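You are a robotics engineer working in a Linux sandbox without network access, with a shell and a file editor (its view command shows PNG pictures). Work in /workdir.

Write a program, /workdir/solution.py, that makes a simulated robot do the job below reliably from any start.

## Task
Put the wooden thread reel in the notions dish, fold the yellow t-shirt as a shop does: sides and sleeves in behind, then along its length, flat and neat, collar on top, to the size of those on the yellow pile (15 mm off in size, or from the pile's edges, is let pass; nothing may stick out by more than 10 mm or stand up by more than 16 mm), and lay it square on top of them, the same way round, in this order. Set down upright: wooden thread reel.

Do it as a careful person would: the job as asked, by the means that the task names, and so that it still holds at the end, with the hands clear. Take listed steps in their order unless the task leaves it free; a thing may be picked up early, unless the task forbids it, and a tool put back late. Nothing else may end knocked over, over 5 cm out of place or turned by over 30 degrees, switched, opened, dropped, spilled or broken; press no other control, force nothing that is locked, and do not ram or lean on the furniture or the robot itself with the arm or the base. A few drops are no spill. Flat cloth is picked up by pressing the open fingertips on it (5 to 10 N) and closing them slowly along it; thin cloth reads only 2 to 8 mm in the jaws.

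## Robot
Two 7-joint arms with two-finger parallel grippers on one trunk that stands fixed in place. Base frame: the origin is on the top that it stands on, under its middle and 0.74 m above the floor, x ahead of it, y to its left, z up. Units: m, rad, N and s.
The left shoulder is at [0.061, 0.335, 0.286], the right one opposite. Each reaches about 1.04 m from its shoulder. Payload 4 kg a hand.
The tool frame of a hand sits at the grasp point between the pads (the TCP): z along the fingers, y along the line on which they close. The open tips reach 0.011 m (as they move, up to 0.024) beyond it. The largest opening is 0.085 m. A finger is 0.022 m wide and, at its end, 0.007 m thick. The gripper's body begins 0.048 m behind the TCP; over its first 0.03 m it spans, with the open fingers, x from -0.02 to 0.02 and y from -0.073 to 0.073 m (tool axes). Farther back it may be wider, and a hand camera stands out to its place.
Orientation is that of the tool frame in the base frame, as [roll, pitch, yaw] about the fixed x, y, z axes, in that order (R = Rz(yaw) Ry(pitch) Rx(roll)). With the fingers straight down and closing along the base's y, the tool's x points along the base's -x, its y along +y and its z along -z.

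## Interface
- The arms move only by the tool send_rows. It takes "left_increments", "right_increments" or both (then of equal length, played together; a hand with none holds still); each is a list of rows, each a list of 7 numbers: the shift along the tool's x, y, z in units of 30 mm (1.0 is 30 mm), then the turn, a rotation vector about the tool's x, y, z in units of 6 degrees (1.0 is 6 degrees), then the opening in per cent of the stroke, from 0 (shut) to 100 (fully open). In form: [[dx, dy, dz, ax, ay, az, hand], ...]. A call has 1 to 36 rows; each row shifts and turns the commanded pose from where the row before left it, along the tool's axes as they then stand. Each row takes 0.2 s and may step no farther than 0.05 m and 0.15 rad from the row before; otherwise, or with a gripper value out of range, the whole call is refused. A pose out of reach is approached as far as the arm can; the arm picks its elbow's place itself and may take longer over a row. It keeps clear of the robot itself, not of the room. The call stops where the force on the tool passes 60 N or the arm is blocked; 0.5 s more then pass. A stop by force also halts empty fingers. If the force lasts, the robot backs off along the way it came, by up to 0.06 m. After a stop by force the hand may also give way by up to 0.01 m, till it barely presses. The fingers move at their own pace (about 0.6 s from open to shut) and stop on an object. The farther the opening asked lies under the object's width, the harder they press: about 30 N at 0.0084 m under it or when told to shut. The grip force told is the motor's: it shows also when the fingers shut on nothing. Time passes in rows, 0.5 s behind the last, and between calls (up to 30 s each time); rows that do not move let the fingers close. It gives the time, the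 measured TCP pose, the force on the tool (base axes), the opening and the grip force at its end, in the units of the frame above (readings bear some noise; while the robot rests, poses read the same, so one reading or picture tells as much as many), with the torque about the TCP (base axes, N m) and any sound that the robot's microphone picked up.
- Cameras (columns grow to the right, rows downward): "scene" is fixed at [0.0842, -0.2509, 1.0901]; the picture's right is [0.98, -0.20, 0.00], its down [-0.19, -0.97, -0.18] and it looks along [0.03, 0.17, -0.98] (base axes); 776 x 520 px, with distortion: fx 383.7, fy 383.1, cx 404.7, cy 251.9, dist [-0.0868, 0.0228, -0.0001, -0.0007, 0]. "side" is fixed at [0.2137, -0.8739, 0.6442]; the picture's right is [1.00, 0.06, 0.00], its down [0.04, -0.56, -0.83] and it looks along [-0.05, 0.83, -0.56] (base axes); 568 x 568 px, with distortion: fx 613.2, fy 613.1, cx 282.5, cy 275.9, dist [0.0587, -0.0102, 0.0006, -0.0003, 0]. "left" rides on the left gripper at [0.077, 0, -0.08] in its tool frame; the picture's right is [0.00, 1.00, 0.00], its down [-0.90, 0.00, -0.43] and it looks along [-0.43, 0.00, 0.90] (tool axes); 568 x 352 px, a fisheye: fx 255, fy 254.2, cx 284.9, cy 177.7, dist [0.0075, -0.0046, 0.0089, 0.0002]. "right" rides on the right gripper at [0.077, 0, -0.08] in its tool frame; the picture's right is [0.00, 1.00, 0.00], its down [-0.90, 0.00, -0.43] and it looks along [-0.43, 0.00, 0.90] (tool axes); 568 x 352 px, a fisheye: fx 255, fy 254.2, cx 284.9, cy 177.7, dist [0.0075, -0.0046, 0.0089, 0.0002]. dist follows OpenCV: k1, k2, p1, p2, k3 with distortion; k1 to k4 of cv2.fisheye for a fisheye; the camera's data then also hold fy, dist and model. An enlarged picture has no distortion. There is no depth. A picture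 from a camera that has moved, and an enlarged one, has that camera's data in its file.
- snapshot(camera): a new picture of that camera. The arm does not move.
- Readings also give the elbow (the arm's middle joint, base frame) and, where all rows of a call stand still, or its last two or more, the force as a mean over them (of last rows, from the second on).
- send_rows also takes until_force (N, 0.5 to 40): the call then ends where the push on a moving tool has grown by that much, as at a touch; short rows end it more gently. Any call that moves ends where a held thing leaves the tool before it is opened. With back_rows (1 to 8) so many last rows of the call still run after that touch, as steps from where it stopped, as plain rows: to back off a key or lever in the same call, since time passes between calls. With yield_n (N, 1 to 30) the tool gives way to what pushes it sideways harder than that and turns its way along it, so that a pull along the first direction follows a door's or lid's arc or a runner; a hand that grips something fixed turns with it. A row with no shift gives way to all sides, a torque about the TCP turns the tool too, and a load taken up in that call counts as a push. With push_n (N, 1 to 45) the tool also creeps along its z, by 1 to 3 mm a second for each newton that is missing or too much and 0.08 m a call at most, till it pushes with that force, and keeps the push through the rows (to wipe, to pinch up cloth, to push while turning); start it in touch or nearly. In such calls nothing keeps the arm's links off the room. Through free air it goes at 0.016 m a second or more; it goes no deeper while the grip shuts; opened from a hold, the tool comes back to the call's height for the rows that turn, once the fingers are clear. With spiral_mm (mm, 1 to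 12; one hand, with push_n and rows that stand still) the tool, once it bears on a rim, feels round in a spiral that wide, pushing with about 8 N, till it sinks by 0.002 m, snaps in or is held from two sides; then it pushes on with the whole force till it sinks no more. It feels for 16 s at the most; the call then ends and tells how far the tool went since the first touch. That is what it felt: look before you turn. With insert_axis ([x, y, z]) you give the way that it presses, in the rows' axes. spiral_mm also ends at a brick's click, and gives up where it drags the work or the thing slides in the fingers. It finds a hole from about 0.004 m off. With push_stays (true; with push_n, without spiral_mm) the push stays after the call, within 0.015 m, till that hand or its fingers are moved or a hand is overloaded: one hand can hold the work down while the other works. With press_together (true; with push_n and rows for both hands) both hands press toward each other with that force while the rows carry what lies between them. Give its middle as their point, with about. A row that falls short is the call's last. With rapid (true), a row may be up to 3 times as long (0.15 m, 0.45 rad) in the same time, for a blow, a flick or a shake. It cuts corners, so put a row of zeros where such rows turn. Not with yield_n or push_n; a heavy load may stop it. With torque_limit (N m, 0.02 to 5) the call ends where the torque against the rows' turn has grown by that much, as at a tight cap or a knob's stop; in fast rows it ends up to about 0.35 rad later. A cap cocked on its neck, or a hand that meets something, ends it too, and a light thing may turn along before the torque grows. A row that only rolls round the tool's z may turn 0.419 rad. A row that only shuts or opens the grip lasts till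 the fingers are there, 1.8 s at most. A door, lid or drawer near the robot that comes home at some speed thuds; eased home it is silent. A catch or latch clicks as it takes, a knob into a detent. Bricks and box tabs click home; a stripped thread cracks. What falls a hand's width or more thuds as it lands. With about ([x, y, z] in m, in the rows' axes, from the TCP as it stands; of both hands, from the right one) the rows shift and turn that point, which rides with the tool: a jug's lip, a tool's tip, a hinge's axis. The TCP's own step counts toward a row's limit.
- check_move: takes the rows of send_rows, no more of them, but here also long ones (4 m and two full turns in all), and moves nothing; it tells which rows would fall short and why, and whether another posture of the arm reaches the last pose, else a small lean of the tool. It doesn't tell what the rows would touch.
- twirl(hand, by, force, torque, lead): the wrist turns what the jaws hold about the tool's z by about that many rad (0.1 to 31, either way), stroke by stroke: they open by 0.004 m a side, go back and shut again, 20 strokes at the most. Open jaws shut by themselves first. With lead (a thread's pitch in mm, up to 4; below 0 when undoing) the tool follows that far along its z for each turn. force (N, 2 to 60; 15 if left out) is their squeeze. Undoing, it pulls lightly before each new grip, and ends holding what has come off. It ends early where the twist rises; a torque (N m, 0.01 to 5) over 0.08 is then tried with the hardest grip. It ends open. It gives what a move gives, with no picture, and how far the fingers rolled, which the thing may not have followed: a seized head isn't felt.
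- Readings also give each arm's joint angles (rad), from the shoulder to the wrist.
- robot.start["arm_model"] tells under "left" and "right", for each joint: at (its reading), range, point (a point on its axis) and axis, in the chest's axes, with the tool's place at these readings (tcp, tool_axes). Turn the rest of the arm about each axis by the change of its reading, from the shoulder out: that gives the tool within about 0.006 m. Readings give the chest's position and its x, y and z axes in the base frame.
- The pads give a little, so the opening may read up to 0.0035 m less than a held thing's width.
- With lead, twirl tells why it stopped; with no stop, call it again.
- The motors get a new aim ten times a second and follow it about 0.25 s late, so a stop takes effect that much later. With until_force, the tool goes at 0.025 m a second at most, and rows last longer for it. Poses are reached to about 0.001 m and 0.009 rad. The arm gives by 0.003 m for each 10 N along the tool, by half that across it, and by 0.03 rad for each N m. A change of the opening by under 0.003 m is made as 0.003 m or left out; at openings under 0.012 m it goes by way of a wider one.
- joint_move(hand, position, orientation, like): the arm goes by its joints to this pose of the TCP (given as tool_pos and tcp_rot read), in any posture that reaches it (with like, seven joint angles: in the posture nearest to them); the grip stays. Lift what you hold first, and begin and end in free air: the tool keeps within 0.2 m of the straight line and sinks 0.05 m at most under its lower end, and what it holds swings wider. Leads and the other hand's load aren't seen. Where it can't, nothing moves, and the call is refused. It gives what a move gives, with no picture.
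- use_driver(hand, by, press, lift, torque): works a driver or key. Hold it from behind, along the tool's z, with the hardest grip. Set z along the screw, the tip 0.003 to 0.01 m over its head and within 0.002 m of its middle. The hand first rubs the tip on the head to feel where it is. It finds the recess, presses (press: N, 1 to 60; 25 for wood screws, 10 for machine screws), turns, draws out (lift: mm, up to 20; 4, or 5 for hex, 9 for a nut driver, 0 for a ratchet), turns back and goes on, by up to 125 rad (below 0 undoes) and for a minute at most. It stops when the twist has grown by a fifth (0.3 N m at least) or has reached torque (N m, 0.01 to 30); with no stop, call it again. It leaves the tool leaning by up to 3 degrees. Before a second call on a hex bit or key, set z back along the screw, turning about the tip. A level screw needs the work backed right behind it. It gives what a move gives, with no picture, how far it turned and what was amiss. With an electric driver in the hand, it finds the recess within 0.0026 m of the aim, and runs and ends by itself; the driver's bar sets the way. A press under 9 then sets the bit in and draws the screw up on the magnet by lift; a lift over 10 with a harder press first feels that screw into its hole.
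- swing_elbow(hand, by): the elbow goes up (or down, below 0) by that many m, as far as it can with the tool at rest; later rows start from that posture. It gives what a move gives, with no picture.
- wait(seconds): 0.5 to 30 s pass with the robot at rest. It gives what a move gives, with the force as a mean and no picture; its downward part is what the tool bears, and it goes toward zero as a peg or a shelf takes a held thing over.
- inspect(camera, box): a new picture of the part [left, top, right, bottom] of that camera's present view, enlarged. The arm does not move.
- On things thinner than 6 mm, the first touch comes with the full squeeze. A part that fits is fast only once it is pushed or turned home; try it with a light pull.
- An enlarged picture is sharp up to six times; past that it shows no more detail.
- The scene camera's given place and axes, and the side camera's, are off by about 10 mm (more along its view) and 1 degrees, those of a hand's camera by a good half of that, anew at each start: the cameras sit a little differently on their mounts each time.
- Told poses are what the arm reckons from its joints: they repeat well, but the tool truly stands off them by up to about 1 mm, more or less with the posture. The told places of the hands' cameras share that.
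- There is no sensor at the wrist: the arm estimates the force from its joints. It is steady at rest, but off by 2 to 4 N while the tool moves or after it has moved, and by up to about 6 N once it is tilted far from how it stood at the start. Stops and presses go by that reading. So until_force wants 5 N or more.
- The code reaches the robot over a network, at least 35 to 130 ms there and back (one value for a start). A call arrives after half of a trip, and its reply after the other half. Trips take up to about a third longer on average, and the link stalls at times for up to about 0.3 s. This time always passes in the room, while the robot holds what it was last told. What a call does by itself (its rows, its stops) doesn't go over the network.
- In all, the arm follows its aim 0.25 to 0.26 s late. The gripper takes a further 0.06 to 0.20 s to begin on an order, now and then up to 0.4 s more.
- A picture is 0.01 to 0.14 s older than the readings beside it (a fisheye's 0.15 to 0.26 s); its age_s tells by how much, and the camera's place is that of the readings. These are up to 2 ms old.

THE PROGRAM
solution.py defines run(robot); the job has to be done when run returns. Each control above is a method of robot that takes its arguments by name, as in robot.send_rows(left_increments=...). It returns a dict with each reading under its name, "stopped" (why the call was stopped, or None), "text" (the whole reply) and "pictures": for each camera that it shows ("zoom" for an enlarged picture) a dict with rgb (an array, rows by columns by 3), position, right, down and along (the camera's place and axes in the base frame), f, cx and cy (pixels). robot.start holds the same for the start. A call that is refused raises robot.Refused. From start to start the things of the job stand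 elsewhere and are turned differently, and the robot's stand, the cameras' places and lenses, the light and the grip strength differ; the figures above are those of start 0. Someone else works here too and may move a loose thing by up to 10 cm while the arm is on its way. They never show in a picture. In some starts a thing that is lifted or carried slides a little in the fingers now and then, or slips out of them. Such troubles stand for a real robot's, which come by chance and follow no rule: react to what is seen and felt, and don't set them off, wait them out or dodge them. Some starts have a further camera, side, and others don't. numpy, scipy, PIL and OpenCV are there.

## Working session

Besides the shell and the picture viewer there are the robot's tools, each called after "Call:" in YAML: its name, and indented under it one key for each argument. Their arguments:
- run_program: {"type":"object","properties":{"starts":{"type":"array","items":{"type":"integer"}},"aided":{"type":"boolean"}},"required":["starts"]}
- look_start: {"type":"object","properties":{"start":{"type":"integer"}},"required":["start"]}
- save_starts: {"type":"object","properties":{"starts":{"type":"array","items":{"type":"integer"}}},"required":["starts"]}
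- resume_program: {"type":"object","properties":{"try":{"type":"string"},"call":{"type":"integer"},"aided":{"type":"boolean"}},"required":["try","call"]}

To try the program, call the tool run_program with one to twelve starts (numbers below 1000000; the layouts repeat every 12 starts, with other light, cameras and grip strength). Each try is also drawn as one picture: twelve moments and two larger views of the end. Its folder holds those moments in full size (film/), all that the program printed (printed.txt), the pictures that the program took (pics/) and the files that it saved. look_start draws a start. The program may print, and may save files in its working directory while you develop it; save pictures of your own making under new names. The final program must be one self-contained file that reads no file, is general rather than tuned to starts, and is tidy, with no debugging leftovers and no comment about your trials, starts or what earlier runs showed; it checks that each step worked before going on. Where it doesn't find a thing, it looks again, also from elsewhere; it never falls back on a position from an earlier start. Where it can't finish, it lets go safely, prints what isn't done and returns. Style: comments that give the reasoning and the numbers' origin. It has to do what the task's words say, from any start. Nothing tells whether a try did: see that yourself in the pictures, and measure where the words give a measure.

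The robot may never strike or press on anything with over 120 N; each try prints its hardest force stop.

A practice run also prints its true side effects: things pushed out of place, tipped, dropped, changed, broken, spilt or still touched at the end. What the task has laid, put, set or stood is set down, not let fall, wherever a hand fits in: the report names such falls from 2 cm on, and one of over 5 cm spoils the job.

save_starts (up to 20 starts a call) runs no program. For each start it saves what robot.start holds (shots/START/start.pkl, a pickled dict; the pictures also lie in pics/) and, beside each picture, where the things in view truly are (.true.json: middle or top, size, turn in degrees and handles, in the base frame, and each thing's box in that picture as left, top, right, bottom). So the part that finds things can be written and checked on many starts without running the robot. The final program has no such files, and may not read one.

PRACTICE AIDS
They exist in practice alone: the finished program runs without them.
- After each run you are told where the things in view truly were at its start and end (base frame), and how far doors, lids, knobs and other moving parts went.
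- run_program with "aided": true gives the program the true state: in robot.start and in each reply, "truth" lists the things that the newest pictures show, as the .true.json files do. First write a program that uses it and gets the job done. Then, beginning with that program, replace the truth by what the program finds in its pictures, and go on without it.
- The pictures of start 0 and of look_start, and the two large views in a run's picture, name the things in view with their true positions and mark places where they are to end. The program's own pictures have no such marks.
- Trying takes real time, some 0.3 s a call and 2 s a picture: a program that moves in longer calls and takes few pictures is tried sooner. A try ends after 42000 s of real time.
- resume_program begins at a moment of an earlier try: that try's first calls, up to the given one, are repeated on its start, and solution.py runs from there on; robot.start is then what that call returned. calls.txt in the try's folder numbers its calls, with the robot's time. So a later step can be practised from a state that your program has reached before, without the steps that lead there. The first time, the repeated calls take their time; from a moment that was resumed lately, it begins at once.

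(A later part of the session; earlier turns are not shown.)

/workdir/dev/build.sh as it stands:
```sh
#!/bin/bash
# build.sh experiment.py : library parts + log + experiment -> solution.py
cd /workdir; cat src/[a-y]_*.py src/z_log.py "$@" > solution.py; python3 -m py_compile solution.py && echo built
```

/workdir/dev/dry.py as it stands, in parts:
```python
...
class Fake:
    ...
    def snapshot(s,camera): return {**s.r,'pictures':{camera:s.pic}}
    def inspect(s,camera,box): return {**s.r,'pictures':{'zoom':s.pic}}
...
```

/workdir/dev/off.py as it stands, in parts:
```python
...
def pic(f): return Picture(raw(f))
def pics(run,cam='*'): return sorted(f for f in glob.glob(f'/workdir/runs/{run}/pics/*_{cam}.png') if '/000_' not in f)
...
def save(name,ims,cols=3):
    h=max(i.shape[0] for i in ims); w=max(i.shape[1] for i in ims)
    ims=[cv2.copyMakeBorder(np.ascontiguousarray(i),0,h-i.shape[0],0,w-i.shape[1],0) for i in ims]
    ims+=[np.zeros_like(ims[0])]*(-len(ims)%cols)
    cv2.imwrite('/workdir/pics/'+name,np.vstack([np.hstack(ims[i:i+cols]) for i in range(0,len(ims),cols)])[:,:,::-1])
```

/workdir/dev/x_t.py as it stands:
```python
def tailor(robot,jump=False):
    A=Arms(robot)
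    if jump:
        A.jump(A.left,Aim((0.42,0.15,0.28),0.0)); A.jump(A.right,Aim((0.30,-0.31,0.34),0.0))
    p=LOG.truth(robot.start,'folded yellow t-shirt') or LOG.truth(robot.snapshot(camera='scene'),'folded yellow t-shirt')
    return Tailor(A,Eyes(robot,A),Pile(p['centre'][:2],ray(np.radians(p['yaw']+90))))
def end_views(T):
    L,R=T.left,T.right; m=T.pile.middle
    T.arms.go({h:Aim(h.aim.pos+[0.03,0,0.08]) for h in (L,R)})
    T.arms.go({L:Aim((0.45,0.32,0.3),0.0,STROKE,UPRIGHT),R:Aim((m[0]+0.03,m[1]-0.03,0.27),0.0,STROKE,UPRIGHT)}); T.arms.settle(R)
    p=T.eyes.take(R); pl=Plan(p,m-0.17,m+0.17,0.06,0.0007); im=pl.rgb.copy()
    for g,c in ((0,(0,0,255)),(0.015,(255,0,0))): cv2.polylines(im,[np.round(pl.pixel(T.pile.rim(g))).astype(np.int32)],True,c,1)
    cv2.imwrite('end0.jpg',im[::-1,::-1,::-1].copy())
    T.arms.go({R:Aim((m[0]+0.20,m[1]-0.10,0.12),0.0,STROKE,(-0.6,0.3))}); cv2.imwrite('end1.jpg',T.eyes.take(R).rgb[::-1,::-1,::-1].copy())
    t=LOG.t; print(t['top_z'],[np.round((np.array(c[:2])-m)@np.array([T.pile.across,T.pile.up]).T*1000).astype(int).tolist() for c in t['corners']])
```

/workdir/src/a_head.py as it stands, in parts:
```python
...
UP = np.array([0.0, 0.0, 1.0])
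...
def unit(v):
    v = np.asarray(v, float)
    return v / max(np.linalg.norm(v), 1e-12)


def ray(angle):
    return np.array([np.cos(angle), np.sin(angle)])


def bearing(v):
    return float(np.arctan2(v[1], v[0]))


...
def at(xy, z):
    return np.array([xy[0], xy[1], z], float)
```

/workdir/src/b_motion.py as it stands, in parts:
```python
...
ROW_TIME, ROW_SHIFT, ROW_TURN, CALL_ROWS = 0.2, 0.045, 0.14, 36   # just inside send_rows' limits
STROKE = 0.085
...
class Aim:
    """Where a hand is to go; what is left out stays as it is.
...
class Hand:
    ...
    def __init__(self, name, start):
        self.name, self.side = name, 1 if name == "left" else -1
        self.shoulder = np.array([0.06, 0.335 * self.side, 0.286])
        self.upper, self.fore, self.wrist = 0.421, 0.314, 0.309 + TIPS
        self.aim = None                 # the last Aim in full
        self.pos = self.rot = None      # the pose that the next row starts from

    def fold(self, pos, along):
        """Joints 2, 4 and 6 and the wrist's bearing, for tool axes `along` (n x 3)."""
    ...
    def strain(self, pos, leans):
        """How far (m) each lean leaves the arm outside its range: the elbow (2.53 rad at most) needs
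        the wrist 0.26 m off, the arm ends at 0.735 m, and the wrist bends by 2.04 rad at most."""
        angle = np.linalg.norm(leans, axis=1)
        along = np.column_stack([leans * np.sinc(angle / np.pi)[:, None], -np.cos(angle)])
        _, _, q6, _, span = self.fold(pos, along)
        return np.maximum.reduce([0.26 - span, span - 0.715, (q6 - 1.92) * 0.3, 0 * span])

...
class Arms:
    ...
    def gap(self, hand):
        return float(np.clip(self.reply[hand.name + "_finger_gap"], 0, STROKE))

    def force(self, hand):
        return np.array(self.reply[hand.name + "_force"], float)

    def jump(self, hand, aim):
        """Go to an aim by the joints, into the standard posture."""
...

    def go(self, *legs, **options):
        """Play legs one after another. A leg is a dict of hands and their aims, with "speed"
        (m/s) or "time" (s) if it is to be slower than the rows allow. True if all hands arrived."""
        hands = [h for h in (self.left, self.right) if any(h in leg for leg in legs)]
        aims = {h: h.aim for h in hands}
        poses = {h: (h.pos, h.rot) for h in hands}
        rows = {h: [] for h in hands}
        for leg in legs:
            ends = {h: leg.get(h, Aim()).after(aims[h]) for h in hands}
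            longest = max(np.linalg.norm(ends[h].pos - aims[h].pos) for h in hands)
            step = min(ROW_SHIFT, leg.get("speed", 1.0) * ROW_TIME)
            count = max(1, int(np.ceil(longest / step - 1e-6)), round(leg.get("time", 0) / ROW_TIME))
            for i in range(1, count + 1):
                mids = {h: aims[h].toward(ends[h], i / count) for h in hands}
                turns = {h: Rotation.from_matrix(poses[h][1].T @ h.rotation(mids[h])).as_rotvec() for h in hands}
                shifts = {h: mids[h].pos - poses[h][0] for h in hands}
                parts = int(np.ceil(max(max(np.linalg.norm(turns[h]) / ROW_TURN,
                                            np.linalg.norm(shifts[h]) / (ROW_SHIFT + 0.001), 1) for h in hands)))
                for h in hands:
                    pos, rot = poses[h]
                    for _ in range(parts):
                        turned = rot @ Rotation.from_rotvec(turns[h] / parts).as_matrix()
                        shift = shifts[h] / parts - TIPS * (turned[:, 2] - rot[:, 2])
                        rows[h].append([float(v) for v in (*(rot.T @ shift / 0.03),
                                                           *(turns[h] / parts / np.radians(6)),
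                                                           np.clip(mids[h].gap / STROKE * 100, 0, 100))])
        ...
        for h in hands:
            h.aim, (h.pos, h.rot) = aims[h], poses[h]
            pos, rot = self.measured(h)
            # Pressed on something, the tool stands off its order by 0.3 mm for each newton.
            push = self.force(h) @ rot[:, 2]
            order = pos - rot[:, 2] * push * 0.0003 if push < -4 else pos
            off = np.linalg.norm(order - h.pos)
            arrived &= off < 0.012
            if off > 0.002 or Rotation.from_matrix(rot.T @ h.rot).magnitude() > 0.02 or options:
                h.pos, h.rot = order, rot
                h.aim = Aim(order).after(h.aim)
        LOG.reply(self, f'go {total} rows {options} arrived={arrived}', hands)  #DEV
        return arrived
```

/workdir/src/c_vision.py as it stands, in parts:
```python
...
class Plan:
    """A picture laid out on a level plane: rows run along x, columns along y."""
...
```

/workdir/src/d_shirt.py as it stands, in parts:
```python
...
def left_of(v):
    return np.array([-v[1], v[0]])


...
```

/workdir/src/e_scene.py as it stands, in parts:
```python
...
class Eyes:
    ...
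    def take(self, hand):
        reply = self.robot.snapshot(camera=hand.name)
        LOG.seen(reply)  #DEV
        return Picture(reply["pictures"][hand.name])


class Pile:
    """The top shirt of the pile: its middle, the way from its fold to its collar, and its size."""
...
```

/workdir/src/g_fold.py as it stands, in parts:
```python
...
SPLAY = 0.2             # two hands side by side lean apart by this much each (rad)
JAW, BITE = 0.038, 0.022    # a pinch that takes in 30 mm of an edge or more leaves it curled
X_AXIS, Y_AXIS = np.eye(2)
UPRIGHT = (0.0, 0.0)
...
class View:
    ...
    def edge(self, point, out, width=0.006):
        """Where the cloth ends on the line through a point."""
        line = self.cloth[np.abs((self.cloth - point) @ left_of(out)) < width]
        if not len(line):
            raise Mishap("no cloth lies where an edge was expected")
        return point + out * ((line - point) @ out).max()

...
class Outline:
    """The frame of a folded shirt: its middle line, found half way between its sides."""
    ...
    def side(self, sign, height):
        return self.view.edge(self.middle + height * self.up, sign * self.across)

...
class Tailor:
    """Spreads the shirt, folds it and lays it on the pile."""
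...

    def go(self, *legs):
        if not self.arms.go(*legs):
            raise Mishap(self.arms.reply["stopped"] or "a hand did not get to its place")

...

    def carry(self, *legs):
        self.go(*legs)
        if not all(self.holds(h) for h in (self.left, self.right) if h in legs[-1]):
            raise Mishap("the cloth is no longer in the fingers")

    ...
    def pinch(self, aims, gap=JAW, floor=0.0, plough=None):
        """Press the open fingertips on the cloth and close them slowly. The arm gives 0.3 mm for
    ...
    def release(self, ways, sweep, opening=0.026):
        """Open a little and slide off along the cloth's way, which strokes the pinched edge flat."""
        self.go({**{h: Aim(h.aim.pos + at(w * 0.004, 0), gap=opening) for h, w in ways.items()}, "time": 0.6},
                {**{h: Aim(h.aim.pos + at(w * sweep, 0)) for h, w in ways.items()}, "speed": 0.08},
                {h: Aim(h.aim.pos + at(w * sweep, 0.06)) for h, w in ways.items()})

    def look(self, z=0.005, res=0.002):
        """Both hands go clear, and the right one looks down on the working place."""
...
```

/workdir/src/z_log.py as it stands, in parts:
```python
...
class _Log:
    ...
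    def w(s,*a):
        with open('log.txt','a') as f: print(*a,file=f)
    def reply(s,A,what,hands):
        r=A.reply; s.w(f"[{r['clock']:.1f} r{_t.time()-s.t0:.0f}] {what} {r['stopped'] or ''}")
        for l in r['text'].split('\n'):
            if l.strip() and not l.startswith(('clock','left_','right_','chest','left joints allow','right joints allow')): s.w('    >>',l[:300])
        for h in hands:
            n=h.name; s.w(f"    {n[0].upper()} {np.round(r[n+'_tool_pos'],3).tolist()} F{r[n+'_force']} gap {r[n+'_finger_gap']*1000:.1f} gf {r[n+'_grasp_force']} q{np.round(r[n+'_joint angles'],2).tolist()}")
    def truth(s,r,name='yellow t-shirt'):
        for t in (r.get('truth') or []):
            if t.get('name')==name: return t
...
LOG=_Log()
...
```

```bash
cd /workdir; tail -12 runs/020_start5/calls.txt; cat > dev/e19.py <<'E'
def run(robot):
    A=Arms(robot); T=Tailor(A,Eyes(robot,A),Pile((0,0),(1,0)))
    r=robot.snapshot(camera='scene'); p=LOG.truth(r,'folded yellow t-shirt'); LOG.seen(r)
    T.pile=pile=Pile(p['centre'][:2],ray(np.radians(p['yaw']+90))); L,R=T.left,T.right
    out=[LOG.t['top_z']]
    A.go({h:Aim(at(h.aim.pos,0.2)) for h in (L,R)}); A.jump(L,Aim((0.45,0.32,0.3),0.0,STROKE,UPRIGHT))
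    def own(u,v): return pile.middle+u*pile.across+v*pile.up
    def sideview(n):
        A.go({R:Aim(at(own(-0.25,-0.04),0.06),bearing(pile.across)+0.0,STROKE,pile.across*1.0)}); cv2.imwrite(f'side{n}.jpg',T.eyes.take(R).rgb[::-1,::-1,::-1].copy())
        A.go({R:Aim(at(own(-0.15,-0.04),0.15),None,None,UPRIGHT)})
    A.jump(R,Aim(at(own(-0.15,-0.04),0.2),bearing(pile.across),STROKE,UPRIGHT)); sideview(0)
    hd=bearing(-pile.up)
    for u,v,g in ((-0.052,-0.088,0.04),(0.052,-0.088,0.04),(0,-0.088,0.03),(-0.052,-0.065,0.04),(0.052,-0.065,0.04)):
        A.go({R:Aim(at(own(u,v),0.10),hd,g,UPRIGHT)},{R:Aim(at(own(u,v),0.044)),'speed':0.08},{R:Aim(),'time':0.6}); f=A.force(R)[2]
        A.go({R:Aim(at(own(u,v),0.10)),'speed':0.1}); T.eyes.take(R); out.append((LOG.t['top_z'],f))
    A.go({R:Aim(at(own(-0.15,-0.04),0.15),bearing(pile.across),None,UPRIGHT)}); sideview(1); print(out,LOG.t['top_z'],LOG.t['corners'])
E
dev/build.sh dev/e19.py; python3 dev/dry.py | tail -2
```

```text
86 226.6 s inspect
87 230.5 s send_rows
88 230.6 s inspect
89 233.3 s send_rows
90 233.4 s inspect
91 235.2 s send_rows
92 236.2 s send_rows
93 239.8 s send_rows
94 239.8 s snapshot
95 241.7 s send_rows
96 241.7 s snapshot
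97 241.8 s inspect
built
[34.4 r0] go 9 rows {} arrived=True 
[0.093, (0.093, np.float64(0.0)), (0.093, np.float64(0.0)), (0.093, np.float64(0.0)), (0.093, np.float64(0.0)), (0.093, np.float64(0.0))] 0.093 [[0.155, -0.287, 0.017], [0.288, -0.353, 0.003], [0.354, -0.226, 0.005], [0.207, -0.186, 0.009]]
```

Call:
resume_program:
  try: "020_start5"
  call: 97
  aided: true

```text
start 5: the program ran to its end; ended at 283 s after 26 calls; force stops 0; side effects: none; picture: runs/023_start5/film.png
truly, at the start (base frame, m): wooden thread reel middle [0.151, 0.303, 0.025], turned 88.0 degrees; notions dish top [0.296, 0.332, 0.004], turned 80.0 degrees; yellow t-shirt middle [0.213, -0.28, 0.029], its own corners (two of the hem, then the upper outer ends) [[0.268, -0.249, 0.002], [0.257, -0.315, 0.002], [0.232, -0.364, 0.004], [0.185, -0.256, 0.001]], the middle of its top edge [0.213, -0.342, 0.027], 21% lying open; folded yellow t-shirt middle [0.186, 0.117, 0.03], turned 85.0 degrees
truly, at the end (base frame, m): wooden thread reel middle [0.151, 0.303, 0.025], turned 88.0 degrees; notions dish top [0.296, 0.332, 0.004], turned 80.0 degrees; yellow t-shirt middle [0.213, 0.118, 0.049], its own corners (two of the hem, then the upper outer ends) [[0.141, 0.004, 0.03], [0.163, 0.22, 0.024], [0.165, 0.126, 0.046], [0.172, 0.138, 0.052]], the middle of its top edge [0.104, 0.121, 0.042], 35% lying open; folded yellow t-shirt middle [0.186, 0.117, 0.03], turned 85.0 degrees; folded yellow t-shirt middle [0.193, 0.124, 0.01], turned 82.0 degrees; notions dish middle [0.296, 0.332, 0.014], turned 80.0 degrees; red beads drawer middle [0.195, 0.6, 0.17], slid to 0.0 (shut 0.0, open 0.129)
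truly, parts that move: dress form torso turns from 0 (shut) to 360 (open) degrees: -0 at the start, -0 to -0 on the way, -0 at the end; red buttons drawer slides from 0 (shut) to 129 (open) mm: 0 at the start, 0 to 0 on the way, 0 at the end; red beads drawer slides from 0 (shut) to 129 (open) mm: 0 at the start, 0 to 0 on the way, 0 at the end
[0.074, (0.073, np.float64(10.4)), (0.073, np.float64(6.0)), (0.073, np.float64(6.8)), (0.07, np.float64(8.3)), (0.07, np.float64(8.9))] 0.07 [[0.104, 0.036, 0.051], [0.284, 0.013, 0.053], [0.306, 0.201, 0.051], [0.128, 0.224, 0.049]]
```

```bash
cd /workdir; python3 - <<'E'
import cv2,numpy as np
cv2.imwrite('pics/b.png',np.hstack([cv2.resize(cv2.imread(f'runs/023_start5/side{n}.jpg')[60:300,110:460],None,fx=2.3,fy=2.3,interpolation=cv2.INTER_CUBIC) for n in (0,1)]))
E
grep -v '^    [TL] ' runs/023_start5/log.txt | grep '^\[\|>>' | cut -c1-110 | head -12
```

```text
[244.1 r1204] go 8 rows {} arrived=True 
[245.9 r1205] jump 
[248.8 r1207] jump 
[251.5 r1209] go 15 rows {} arrived=False 
    >> right hand out of reach, approached as far as the arm can: row 6 (row 6: joint 4 at its end (1 is at th
[253.8 r1212] go 6 rows {} arrived=True 
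[258.2 r1228] go 19 rows {} arrived=True 
[259.4 r1238] go 3 rows {} arrived=True 
[262.0 r1255] go 10 rows {} arrived=True 
[263.2 r1266] go 3 rows {} arrived=True 
[265.6 r1279] go 9 rows {} arrived=True 
[266.8 r1289] go 3 rows {} arrived=True 
```

View /workdir/pics/b.png

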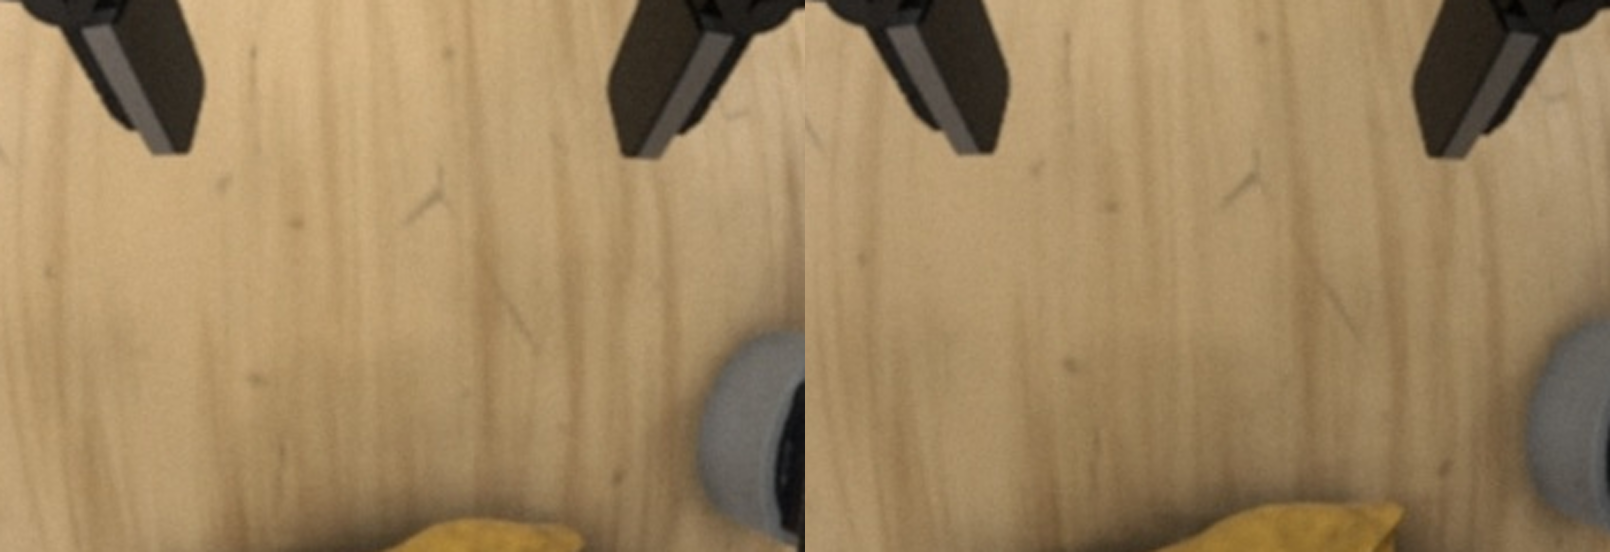

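```bash
cd /workdir; for s in 0 6; do echo == $s; grep -v '^    T ' runs/022_start$s/log.txt | sed -n '/^span/,$p' | head -21 | cut -c1-200; done; cat runs/022_start*/log.txt | grep '>>' | sed 's/[0-9.]\+/N/g' | cut -c1-120 | sort | uniq -c | sort -rn | head -20
```

```text
== 0
span 0.23353404706091654
[72.1 r1370] go 14 rows {} arrived=False 
    >> left hand out of reach, approached as far as the arm can: row 14 (row 14: the arm would meet the robot's body; short by 0.032 m and 0.0 rad)
    L [0.144, -0.218, 0.061] F[-0.3, -1.3, 0.0] gap 3.5 gf 29.7 q[1.23, 0.87, -0.35, 1.41, 0.34, 0.92, -0.1]
    R [0.157, -0.457, 0.052] F[-0.4, 0.8, 0.8] gap 5.3 gf 21.3 q[-0.44, 0.57, 0.65, 2.48, -0.53, 0.6, -0.0]
STEP MISHAP a hand did not get to its place
[72.9 r1393] go 1 rows {} arrived=True 
    L [0.143, -0.218, 0.074] F[0.4, 0.5, -0.6] gap 3.5 gf 29.4 q[1.22, 0.85, -0.36, 1.4, 0.33, 0.95, -0.09]
    R [0.156, -0.455, 0.072] F[-1.5, 0.2, -0.5] gap 5.3 gf 20.4 q[-0.36, 0.48, 0.73, 2.48, -0.44, 0.64, -0.09]
[77.9 r1542] go 2 rows {} arrived=True 
    L [0.143, -0.218, 0.077] F[0.6, -0.6, -0.5] gap 40.3 gf 0.0 q[0.95, 1.7, -2.09, 1.4, 1.82, 2.05, -0.68]
[78.9 r1568] go 2 rows {} arrived=True 
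    R [0.157, -0.456, 0.075] F[-2.2, 0.3, 0.0] gap 39.9 gf 0.0 q[-0.35, 0.48, 0.74, 2.48, -0.43, 0.65, -0.1]
[79.7 r1588] go 22 rows {} arrived=False 
    >> left hand out of reach, approached as far as the arm can: row 1 (row 1: the arm would meet the other arm; short by 0.034 m and 0.0 rad)
    L [0.143, -0.218, 0.077] F[0.4, -0.4, -0.7] gap 40.3 gf 0.1 q[0.95, 1.7, -2.09, 1.4, 1.82, 2.05, -0.68]
    R [0.156, -0.455, 0.109] F[-1.5, 0.6, 0.4] gap 39.9 gf 0.1 q[-0.21, 0.3, 0.87, 2.49, -0.28, 0.72, -0.26]
[86.2 r1606] jump 
    L [0.144, -0.218, 0.077] F[0.8, 0.7, 0.1] gap 40.3 gf 0.1 q[1.42, 0.8, -0.0, 1.42, 0.0, 0.92, -1.42]
[90.3 r1610] jump 
    R [0.157, -0.456, 0.11] F[-0.4, -0.3, 0.2] gap 39.9 gf 0.1 q[-0.9, 0.24, 0.02, 2.46, 0.0, 0.68, 0.92]
== 6
span 0.29715847063312334
[68.5 r1074] go 14 rows {} arrived=True 
    L [0.111, -0.185, 0.052] F[1.0, -0.1, 0.2] gap 3.5 gf 23.9 q[1.27, 0.82, -0.34, 1.57, 0.35, 0.82, -0.19]
    R [0.152, -0.489, 0.052] F[0.0, 2.3, 0.1] gap 4.3 gf 24.0 q[-0.54, 0.53, 0.68, 2.48, -0.58, 0.55, 0.16]
[71.1 r1140] go 6 rows {} arrived=True 
    >> left hand out of reach, approached as far as the arm can: row 6 (row 6: the arm would meet the other arm; short by 0.011 m and 0.0 rad)
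    L [0.1, -0.185, 0.1] F[-0.6, 1.2, 0.5] gap 35.6 gf 0.1 q[1.26, 0.74, -0.38, 1.53, 0.32, 0.93, -0.17]
    R [0.141, -0.488, 0.113] F[-1.4, 1.9, -1.3] gap 35.1 gf 0.0 q[-0.35, 0.27, 0.92, 2.48, -0.29, 0.69, -0.06]
[72.2 r1166] go 21 rows {} arrived=False 
    >> left hand out of reach, approached as far as the arm can: row 1 (row 1: the arm would meet the other arm; short by 0.042 m and 0.0 rad)
    L [0.1, -0.186, 0.102] F[-1.2, 1.3, -0.8] gap 35.6 gf 0.1 q[1.27, 0.74, -0.38, 1.53, 0.32, 0.94, -0.17]
    R [0.139, -0.486, 0.144] F[0.2, 0.5, -0.7] gap 35.1 gf 0.0 q[-0.08, 0.04, 1.09, 2.49, -0.05, 0.73, -0.36]
[76.7 r1265] jump 
    L [0.1, -0.185, 0.102] F[0.0, -0.2, -0.5] gap 35.6 gf 0.1 q[1.5, 0.7, 0.01, 1.55, -0.01, 0.9, -1.48]
[81.7 r1348] jump 
    R [0.14, -0.486, 0.144] F[-1.4, 1.6, -2.1] gap 35.1 gf 0.1 q[-1.02, 0.05, 0.08, 2.46, 0.0, 0.73, 1.1]
lie 0.03494 9.6e-05 None
STEP trail
[83.6 r1380] go 26 rows {} arrived=False 
    >> right hand out of reach, approached as far as the arm can: row 6 (row 6: the arm would meet the robot's body; short by 0.011 m and 0.087 rad)
    R [0.134, -0.414, 0.131] F[-1.0, 0.3, 0.1] gap 74.0 gf 0.1 q[-0.91, 0.21, -0.16, 2.46, 0.07, 0.86, 1.17]
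     15     >> stops so far: N
     15     >> stopped in row N (left hand): the force on the tool changed by as much as was asked; the commanded pose now lies 
     13     >> stopped in row N (right hand): the force on the tool changed by as much as was asked; the commanded pose now lies
      6     >> the left upper arm leant on something, up to N N
      5     >> right hand out of reach, approached as far as the arm can: row N (row N: the arm would meet the other arm; short 
      5     >> hardest press of base, trunk or arm so far: N N
      4     >> stopped in row N (right hand): the held thing left the tool; the commanded pose is now the measured one
      4     >> right hand out of reach, approached as far as the arm can: row N (row N: the arm would meet the robot's body; sho
      4     >> left hand out of reach, approached as far as the arm can: row N (row N: the arm would meet the other arm; short b
      2     >> stopped in row N (left hand): the held thing left the tool; the commanded pose is now the measured one
      2     >> stopped in row N (left hand): the arm was blocked (upper arm on something outside); the commanded pose is now the
      2     >> stopped in row N (left hand): the arm was blocked (hand on the other arm); the commanded pose is now the measured
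      1     >> left hand out of reach, approached as far as the arm can: row N (row N: the arm would meet the robot's body; shor
```

```bash
cd /workdir
for s in 1 2 4 7 11; do echo == $s; sed -n '/STEP length/,$p' runs/022_start$s/log.txt | grep '^    T \[' | uniq | python3 -c "
import sys,re,numpy as np
for l in sys.stdin:
    m=re.match(r'\s+T (\[\[.*?\]\]) neck (\[.*?\]) open \S+ top (\S+) (\[.*\])',l); c=np.array(eval(m[1])); n=np.array(eval(m[2])); k=np.array(eval(m[4]))
    mid=k[:,:2].mean(0); up=n[:2]-mid; up/=np.linalg.norm(up); ac=np.array([up[1],-up[0]])
    print([ (int((p[:2]-n[:2])@ac*1000),int((p[:2]-n[:2])@up*1000),int(p[2]*1000)) for p in c],m[3])
"; done; grep -l check_move dev/*.py; grep -rh -A3 'check_move' runs/00[2-4]*/printed.txt | head
```

```text
== 1
[(39, -366, 9), (-55, -351, 12), (18, -87, 20), (-25, -66, 12)] 0.027
[(43, -182, 163), (-55, -180, 140), (22, -87, 20), (-21, -67, 12)] 0.168
[(42, -8, 10), (-55, -36, 15), (23, -82, 14), (-23, -65, 7)] 0.036
[(-68, -36, 47), (82, -79, 44), (-10, -97, 46), (14, -61, 45)] 0.076
== 2
[(17, -375, 18), (-33, -372, 13), (31, -73, 19), (-43, -71, 9)] 0.036
[(25, -185, 170), (-38, -176, 168), (31, -73, 19), (-42, -72, 9)] 0.171
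[(32, -14, 6), (-18, -8, 5), (33, -66, 9), (-42, -70, 6)] 0.035
[(31, -48, 2), (36, 19, 38), (30, -22, 12), (4, -8, 18)] 0.069
== 4
[(20, -375, 8), (-21, -367, 10), (31, -69, 21), (-42, -72, 8)] 0.025
[(16, -177, 162), (-28, -175, 160), (32, -69, 21), (-41, -74, 8)] 0.163
[(23, -14, 5), (-26, -13, 6), (29, -57, 10), (-42, -73, 5)] 0.037
[(-110, -95, 17), (31, -54, 49), (-15, -77, 45), (-51, -45, 42)] 0.077
== 7
[(37, -370, 5), (-18, -371, 16), (13, -71, 18), (-40, -70, 6)] 0.024
[(28, -195, 154), (-24, -193, 154), (14, -72, 19), (-39, -71, 6)] 0.158
[(17, -29, 15), (-29, -32, 6), (15, -66, 14), (-37, -71, 5)] 0.034
[(-39, -77, 18), (88, -84, 43), (36, -58, 42), (18, -70, 47)] 0.074
== 11
[(24, -369, 8), (-36, -368, 14), (-14, -105, 34), (-30, -70, 12)] 0.036
[(21, -187, 151), (-40, -183, 163), (-8, -105, 34), (-28, -71, 12)] 0.163
[(21, -15, 8), (-36, -18, 7), (1, -81, 24), (-30, -67, 6)] 0.04
[(-59, -59, 43), (96, -69, 48), (11, -100, 46), (21, -59, 48)] 0.076
```

```bash
cd /workdir; python3 - <<'E'
exec(open('dev/off.py').read())
ims=[]
for s in (1,2,4,7,11):
    f=pics(f'022_start{s}','right'); k={1:-3,4:-3,11:-3,2:-2,7:-2}[s]
    p=pic(f[k]); y=-0.2 if s==11 else -0.12
    ims.append(Plan(p,(0.17,y-0.14),(0.43,y+0.14),0.015,0.0008).rgb[::-1,::-1])
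for s in (1,2,4,7,11):
    f=pics(f'022_start{s}','right'); k={1:-2,4:-2,11:-2}.get(s)
    if k: 
        m={1:(0.228,0.125),4:(0.228,0.122),11:(0.237,0.067)}[s]; m=np.array(m); ims.append(Plan(pic(f[k]),m-(0.14,0.15),m+(0.15,0.15),0.055,0.00088).rgb[::-1,::-1])
save('a.png',ims,5)
E
```

```text
(no output)
```

View /workdir/pics/a.png

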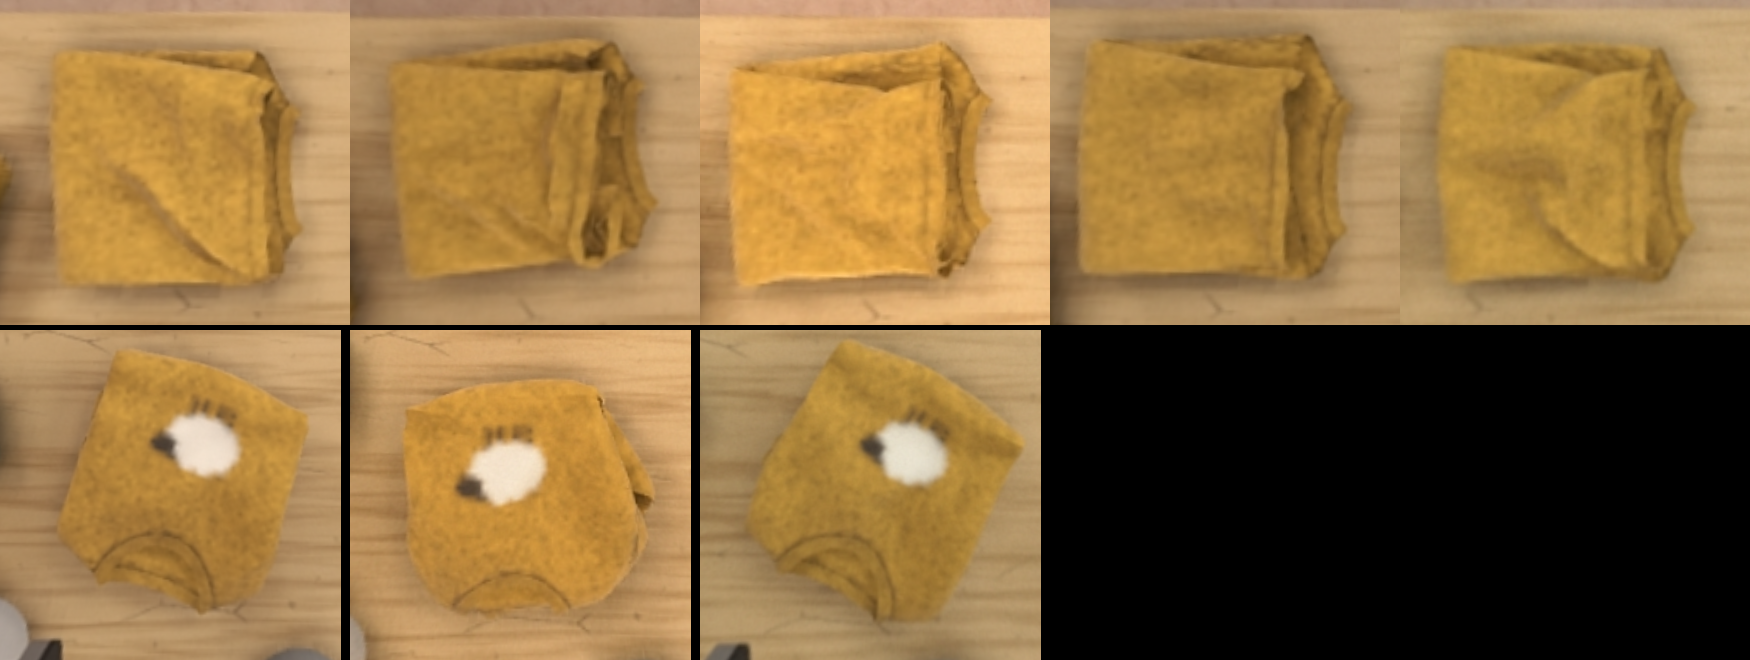

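```bash
cd /workdir; grep -n . runs/022_start2/calls.txt | sed -n 52,60p | cut -d: -f2; cat > dev/e20.py <<'E'
def run(robot):
    T=tailor(robot); LOG.zoom=True; A=T.arms; left,right,pile=T.left,T.right,T.pile
    view=T.look(0.015,0.001)
    packet = Outline(view, Y_AXIS)
    out, along = packet.across, packet.up
    points = {h: view.edge(packet.side(sign, packet.top - 0.035) - sign * 0.018 * out, along, 0.004) - 0.024 * along
              for h, sign in ((left, 1), (right, -1))}
    aims = {h: Aim(at(points[h] + along * JAW / 2, 0), bearing(out), None, -SPLAY * sign * out) for h, sign in ((left, 1), (right, -1))}
    T.go({right: Aim(at(points[right] - 0.03 * out, 0.16), 0.0, JAW, (SPLAY, 0)), left: Aim(at(points[left] + 0.05 * out, 0.14), 0.0, JAW, (-SPLAY, 0))})
    T.pinch(aims, floor=0.002)
    half = np.linalg.norm(points[left] - points[right]) / 2
    def both(middle, z, turn, tip=0.0, speed=0.18, g=0.0, k=1.0):
        e = ray(turn); hh=half*k
        return {left: Aim(at(middle + hh * e, z), turn-g, None, tip * left_of(e) - 0.25 * e),
                right: Aim(at(middle - hh * e, z), turn+g, None, tip * left_of(e) + 0.25 * e), "speed": speed}
    def note(tag):
        LOG.w('    T ZOOM'); LOG.seen(robot.inspect(camera='side',box=[130,60,480,410])); t=LOG.t
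        m=(left.aim.pos+right.aim.pos)/2; e=unit((left.aim.pos-right.aim.pos)*[1,1,0]); M=np.array([e,np.cross(UP,e),UP])
        LOG.w('N',tag,[((np.array(p)-m)@M.T*1000).round().astype(int).tolist() for p in t['own_corners']+[t['neck']]],A.gap(left),A.gap(right))
    start, first = (left.aim.pos + right.aim.pos)[:2] / 2, bearing(points[left] - points[right])
    T.carry({h: Aim(at(h.aim.pos, 0.05)) for h in aims}, both(start - 0.03 * along, 0.11, first), both(start - 0.08 * along, 0.16, first)); note('z16')
    c=start-0.10*along
    T.carry(both(c, 0.24, first)); note('hang')
    T.carry(both(c, 0.24, first,0.6)); note('tip+')
    T.carry(both(c, 0.24, first,0,g=0.5,k=0.9)); note('hem in')
    T.carry(both(c, 0.24, first,0,g=-0.5,k=0.9)); note('hem out')
    T.carry(both(c, 0.24, first,0,k=1.06)); note('taut')
    LOG.w(robot.check_move(left_increments=[[0,0,1,0,0,0,0],[0,0,-30,0,0,0,0]],right_increments=[[0,0,1,0,0,0,0],[0,0,-1,0,0,0,0]]))
    LOG.w(robot.check_move(left_increments=[[0,0,-1,0,0,0,0]]))
    # long drag along the table, hem leading
    T.carry(both(c-0.03*along,0.19,first),both(c-0.10*along,0.12,first)); note('lay1')
    T.carry(both(c-0.17*along,0.05,first)); note('lay2')
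E
dev/build.sh dev/x_t.py dev/e20.py
```

```text
52 157.4 s send_rows
53 161.0 s send_rows
54 164.2 s send_rows
55 164.2 s snapshot
56 167.7 s send_rows
57 169.7 s send_rows
58 171.9 s send_rows
59 174.4 s send_rows
60 179.4 s send_rows
built
```

```bash
cd /workdir; python3 - <<'E'
s=open('dev/e20.py').read()
s=s.replace("    LOG.w(robot.check_move(left_increments=[[0,0,1,0,0,0,0],[0,0,-30,0,0,0,0]],right_increments=[[0,0,1,0,0,0,0],[0,0,-1,0,0,0,0]]))\n    LOG.w(robot.check_move(left_increments=[[0,0,-1,0,0,0,0]]))\n",
"""    for k in (dict(left_increments=[[0,0,1,0,0,0,0],[0,0,-30,0,0,0,0]],right_increments=[[0,0,1,0,0,0,0],[0,0,-1,0,0,0,0]]),dict(left_increments=[[0,0,-1,0,0,0,0]])):
        try: LOG.w('CHECK',{a:b for a,b in robot.check_move(**k).items() if a not in ('pictures','truth')})
        except Exception as e: LOG.w('CHECK',repr(e))
""")
open('dev/e20.py','w').write(s)
E
dev/build.sh dev/x_t.py dev/e20.py
```

```text
built
```

Call:
resume_program:
  try: "022_start2"
  call: 55
  aided: true

```text
start 2: the program ran to its end; ended at 188 s after 23 calls; force stops 0; side effects: sheep shirt is still touched; picture: runs/024_start2/film.png
truly, at the start (base frame, m): wooden thread reel middle [0.176, 0.341, 0.025], turned 52.0 degrees; notions dish top [0.313, 0.347, 0.004], turned 57.0 degrees; yellow t-shirt middle [0.192, -0.18, 0.029], its own corners (two of the hem, then the upper outer ends) [[0.248, -0.148, 0.002], [0.237, -0.214, 0.002], [0.212, -0.264, 0.004], [0.165, -0.157, 0.001]], the middle of its top edge [0.194, -0.242, 0.027], 21% lying open; folded yellow t-shirt middle [0.218, 0.117, 0.03], turned 105.0 degrees; folded yellow t-shirt middle [0.222, 0.121, 0.01], turned 102.0 degrees
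truly, at the end (base frame, m): wooden thread reel middle [0.176, 0.341, 0.025], turned 52.0 degrees; notions dish top [0.313, 0.347, 0.004], turned 57.0 degrees; yellow t-shirt middle [0.316, -0.234, 0.019], its own corners (two of the hem, then the upper outer ends) [[0.2, -0.205, 0.012], [0.379, -0.172, 0.002], [0.306, -0.193, 0.001], [0.295, -0.18, 0.001]], the middle of its top edge [0.323, -0.124, 0.002], 32% lying open; folded yellow t-shirt middle [0.218, 0.117, 0.03], turned 105.0 degrees; folded yellow t-shirt middle [0.222, 0.121, 0.01], turned 102.0 degrees
truly, parts that move: dress form torso turns from 0 (shut) to 360 (open) degrees: -0 at the start, -0 to -0 on the way, -0 at the end
```

```bash
cd /workdir; r=runs/$(ls runs | tail -1); grep '^N\|^CHECK\|>>' $r/log.txt | cut -c1-700; cat > dev/zooms.py <<'E'
import sys,glob,cv2,numpy as np
r=sorted(glob.glob('/workdir/runs/*'))[-1] if sys.argv[1]=='-' else '/workdir/runs/'+sys.argv[1]
n=open(r+'/log.txt').read().count('ZOOM'); z=sorted(glob.glob(r+'/pics/*_zoom.png'))[-n:]; w=int(sys.argv[2]); c=int(sys.argv[3])
ims=[cv2.resize(cv2.imread(f),(w,w),interpolation=cv2.INTER_AREA) for f in z]; ims+=[np.zeros_like(ims[0])]*(-len(ims)%c)
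cv2.imwrite('/workdir/pics/a.png',np.vstack([np.hstack(ims[i:i+c]) for i in range(0,len(ims),c)]))
E
python3 dev/zooms.py - 420 4
```

```text
N z16 [[-37, -29, -154], [27, -40, -154], [-30, -10, -121], [46, -6, -118], [-2, -50, -158]] 0.0065 0.004
N hang [[-49, -13, -160], [48, -20, -164], [-26, -12, -125], [42, 5, -123], [2, 4, -191]] 0.0065 0.004
N tip+ [[-56, 2, -168], [63, -5, -171], [-13, 1, -136], [23, 13, -136], [-1, 27, -186]] 0.0065 0.0035
N hem in [[-59, -14, -164], [52, -9, -167], [-11, 6, -140], [24, 24, -142], [2, 31, -191]] 0.0045 0.0035
N hem out [[-66, 1, -168], [58, -8, -170], [-12, -20, -140], [17, -8, -148], [1, 6, -193]] 0.0045 0.0035
N taut [[-80, -11, -167], [60, -14, -167], [-12, -9, -136], [2, 2, -151], [1, 16, -189]] 0.0045 0.0035
CHECK {'stopped': None, 'text': 'left hand would fall short: row 2 (row 2: joint 6 at its end (1 is at the shoulder); short by 0.756 m and 0.0 rad; no clear posture reaches the last pose from here)', 'left hand would fall short': 'row 2 (row 2: joint 6 at its end (1 is at the shoulder); short by 0.756 m and 0.0 rad; no clear posture reaches the last pose from here)'}
CHECK {'stopped': None, 'text': 'every row is in reach', 'every row is in reach': ''}
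N lay1 [[-108, 33, -108], [61, 41, -118], [-5, 28, -118], [-14, 43, -118], [14, 102, -117]] 0.0045 0.0035
N lay2 [[-112, 98, -39], [69, 112, -49], [-6, 98, -50], [-15, 113, -50], [18, 165, -49]] 0.0045 0.0035
```

View /workdir/pics/a.png

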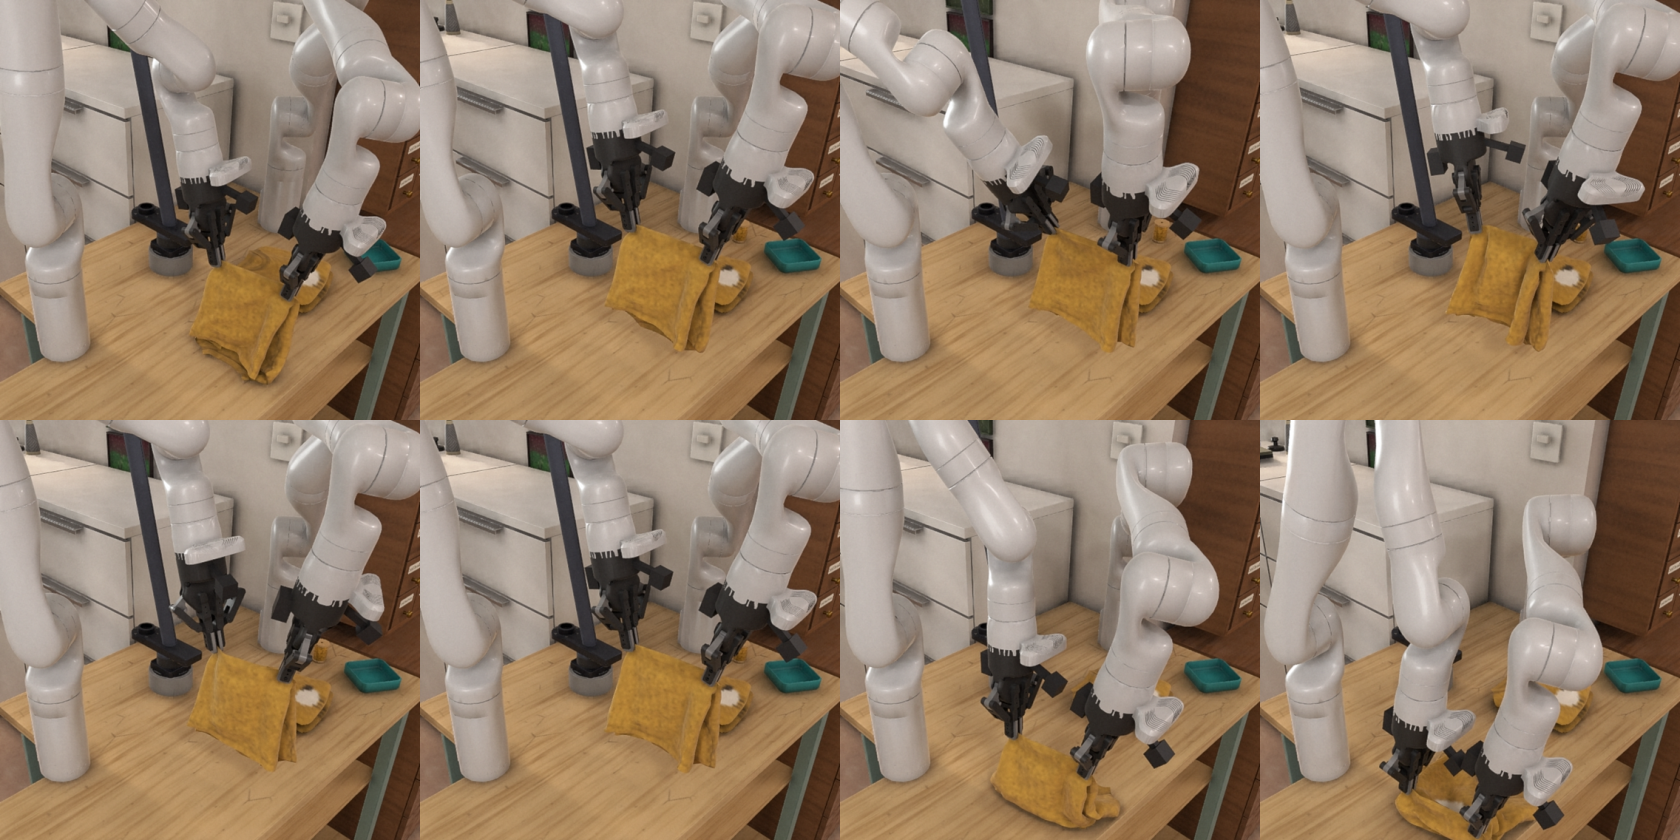

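```bash
cd /workdir
python3 - <<'E'
s=open('src/b_motion.py').read()
s=s.replace('''        _, _, q6, _, span = self.fold(pos, along)
        return np.maximum.reduce([0.26 - span, span - 0.715, (q6 - 1.92) * 0.3, 0 * span])''','''        q2, _, q6, _, span = self.fold(pos, along)
        return np.maximum.reduce([0.26 - span, span - 0.715, (q6 - 1.92) * 0.3, (self.least_q2 - q2) * 0.3, 0 * span])''')
s=s.replace('''        self.aim = None                 # the last Aim in full''','''        self.least_q2 = 0.08 if name == "left" else -0.45     # a wall stands close behind the left elbow
        self.aim = None                 # the last Aim in full''')
s=s.replace('''        rows = {h: [] for h in hands}
''','''        rows = {h: [] for h in hands}
        haste = 2 if options.get("rapid") else 1
''')
s=s.replace('step = min(ROW_SHIFT, leg','step = min(ROW_SHIFT * haste, leg')
s=s.replace('''np.linalg.norm(turns[h]) / ROW_TURN,
                                            np.linalg.norm(shifts[h]) / (ROW_SHIFT + 0.001), 1) for h in hands)))''','''np.linalg.norm(turns[h]) / ROW_TURN,
                                            np.linalg.norm(shifts[h]) / (ROW_SHIFT + 0.001), 1) for h in hands) / haste))''')
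s=s.replace("> 0.02 or options:","> 0.02 or \"until_force\" in options:")
open('src/b_motion.py','w').write(s)
s=open('src/g_fold.py').read()
s=s.replace('''    def go(self, *legs):
        if not self.arms.go(*legs):''','''    def go(self, *legs, **options):
        if not self.arms.go(*legs, **options):''').replace('''    def carry(self, *legs):
        self.go(*legs)''','''    def carry(self, *legs, **options):
        self.go(*legs, **options)''')
open('src/g_fold.py','w').write(s)
E
cat > dev/e21.py <<'E'
def run(robot):
    T=tailor(robot); A=T.arms; left,right,pile=T.left,T.right,T.pile
    view=T.look(0.015,0.001)
    packet = Outline(view, Y_AXIS)
    out, along = packet.across, packet.up
    points = {h: view.edge(packet.side(sign, packet.top - 0.035) - sign * 0.018 * out, along, 0.004) - 0.024 * along
              for h, sign in ((left, 1), (right, -1))}
    aims = {h: Aim(at(points[h] + along * JAW / 2, 0), bearing(out), None, -SPLAY * sign * out) for h, sign in ((left, 1), (right, -1))}
    T.go({right: Aim(at(points[right] - 0.03 * out, 0.16), 0.0, JAW, (SPLAY, 0)), left: Aim(at(points[left] + 0.05 * out, 0.14), 0.0, JAW, (-SPLAY, 0))})
    T.pinch(aims, floor=0.002)
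    half = np.linalg.norm(points[left] - points[right]) / 2
    def both(middle, z, turn, tip=0.0, speed=0.3):
        e = ray(turn)
        return {left: Aim(at(middle + half * e, z), turn, None, tip * left_of(e) - 0.17 * e),
                right: Aim(at(middle - half * e, z), turn, None, tip * left_of(e) + 0.3 * e), "speed": speed}
    def note(tag):
        LOG.w('    T ZOOM'); LOG.seen(robot.inspect(camera='side',box=[200,60,500,360])); t=LOG.t
        m=at(pile.middle,0.041); M=np.array([at(pile.across,0),at(pile.up,0),UP])
        LOG.w('N',tag,[((np.array(p)-m)@M.T*1000).round().astype(int).tolist() for p in t['own_corners']+[t['neck']]],t['top_z'],[((np.array(p)-m)@M.T*1000).round().astype(int).tolist()[:2] for p in t['corners']],A.reply['left_elbow'])
    start, first = (left.aim.pos + right.aim.pos)[:2] / 2, bearing(points[left] - points[right])
    last, near = bearing(pile.across), pile.middle + pile.up * pile.LENGTH / 2
    T.carry({h: Aim(at(h.aim.pos, 0.04)) for h in aims}, both(start - 0.03 * along, 0.10, first,0.2,0.18),both(start - 0.07 * along, 0.145, first+0.25,0.45,0.18))
    lift=start-0.07*along
    path=[both(lift+(near-lift)*f,z,first+0.25+(last-first-0.25)*g,0.45+0.2*g,1) for f,z,g in ((0.03,0.19,0.12),(0.13,0.235,0.3),(0.33,0.245,0.48),(0.58,0.245,0.66),(0.8,0.245,0.84),(0.95,0.24,1),(1,0.23,1))]
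    arc=[both(near-d*pile.up,pile.TOP+z,last,tip,0.2) for d,z,tip in ((0.01,0.17,0.65),(0.045,0.163,0.65),(0.08,0.152,0.6),(0.115,0.132,0.5))]
    T.carry(*path,*arc,rapid=True); note('mid')
    T.carry(*[both(near-d*pile.up,pile.TOP+z,last,tip,0.18) for d,z,tip in ((0.145,0.103,0.37),(0.165,0.068,0.24),(0.178,0.04,0.12),(0.178,0.02,0))]); note('down')
    T.release({h: -pile.up for h in aims}, 0.02, 0.03); note('free')
    end_views(T)
E
sed -i 's/for g,c in ((0,(0,0,255)),(0.015,(255,0,0))): cv2.polylines(im,\[np.round(pl.pixel(T.pile.rim(g)))/for g,c in ((0,(0,0,255)),): cv2.polylines(im,[np.round(pl.pixel(T.pile.rim(g)[:4]))/' dev/x_t.py
dev/build.sh dev/x_t.py dev/e21.py
cat > dev/endv.py <<'E'
import sys,glob,cv2,numpy as np
r=sorted(glob.glob('/workdir/runs/*'))[-1]
n=open(r+'/log.txt').read().count('ZOOM'); z=sorted(glob.glob(r+'/pics/*_zoom.png'))[-n:] if n else []
ims=[cv2.resize(cv2.imread(f),(340,340),interpolation=cv2.INTER_AREA) for f in z+[r+'/end0.jpg']]+[cv2.resize(cv2.imread(r+'/end1.jpg')[40:280,190:430],(340,340),interpolation=cv2.INTER_CUBIC)]
cv2.imwrite('/workdir/pics/a.png',np.hstack(ims))
E
```

```text
built
```

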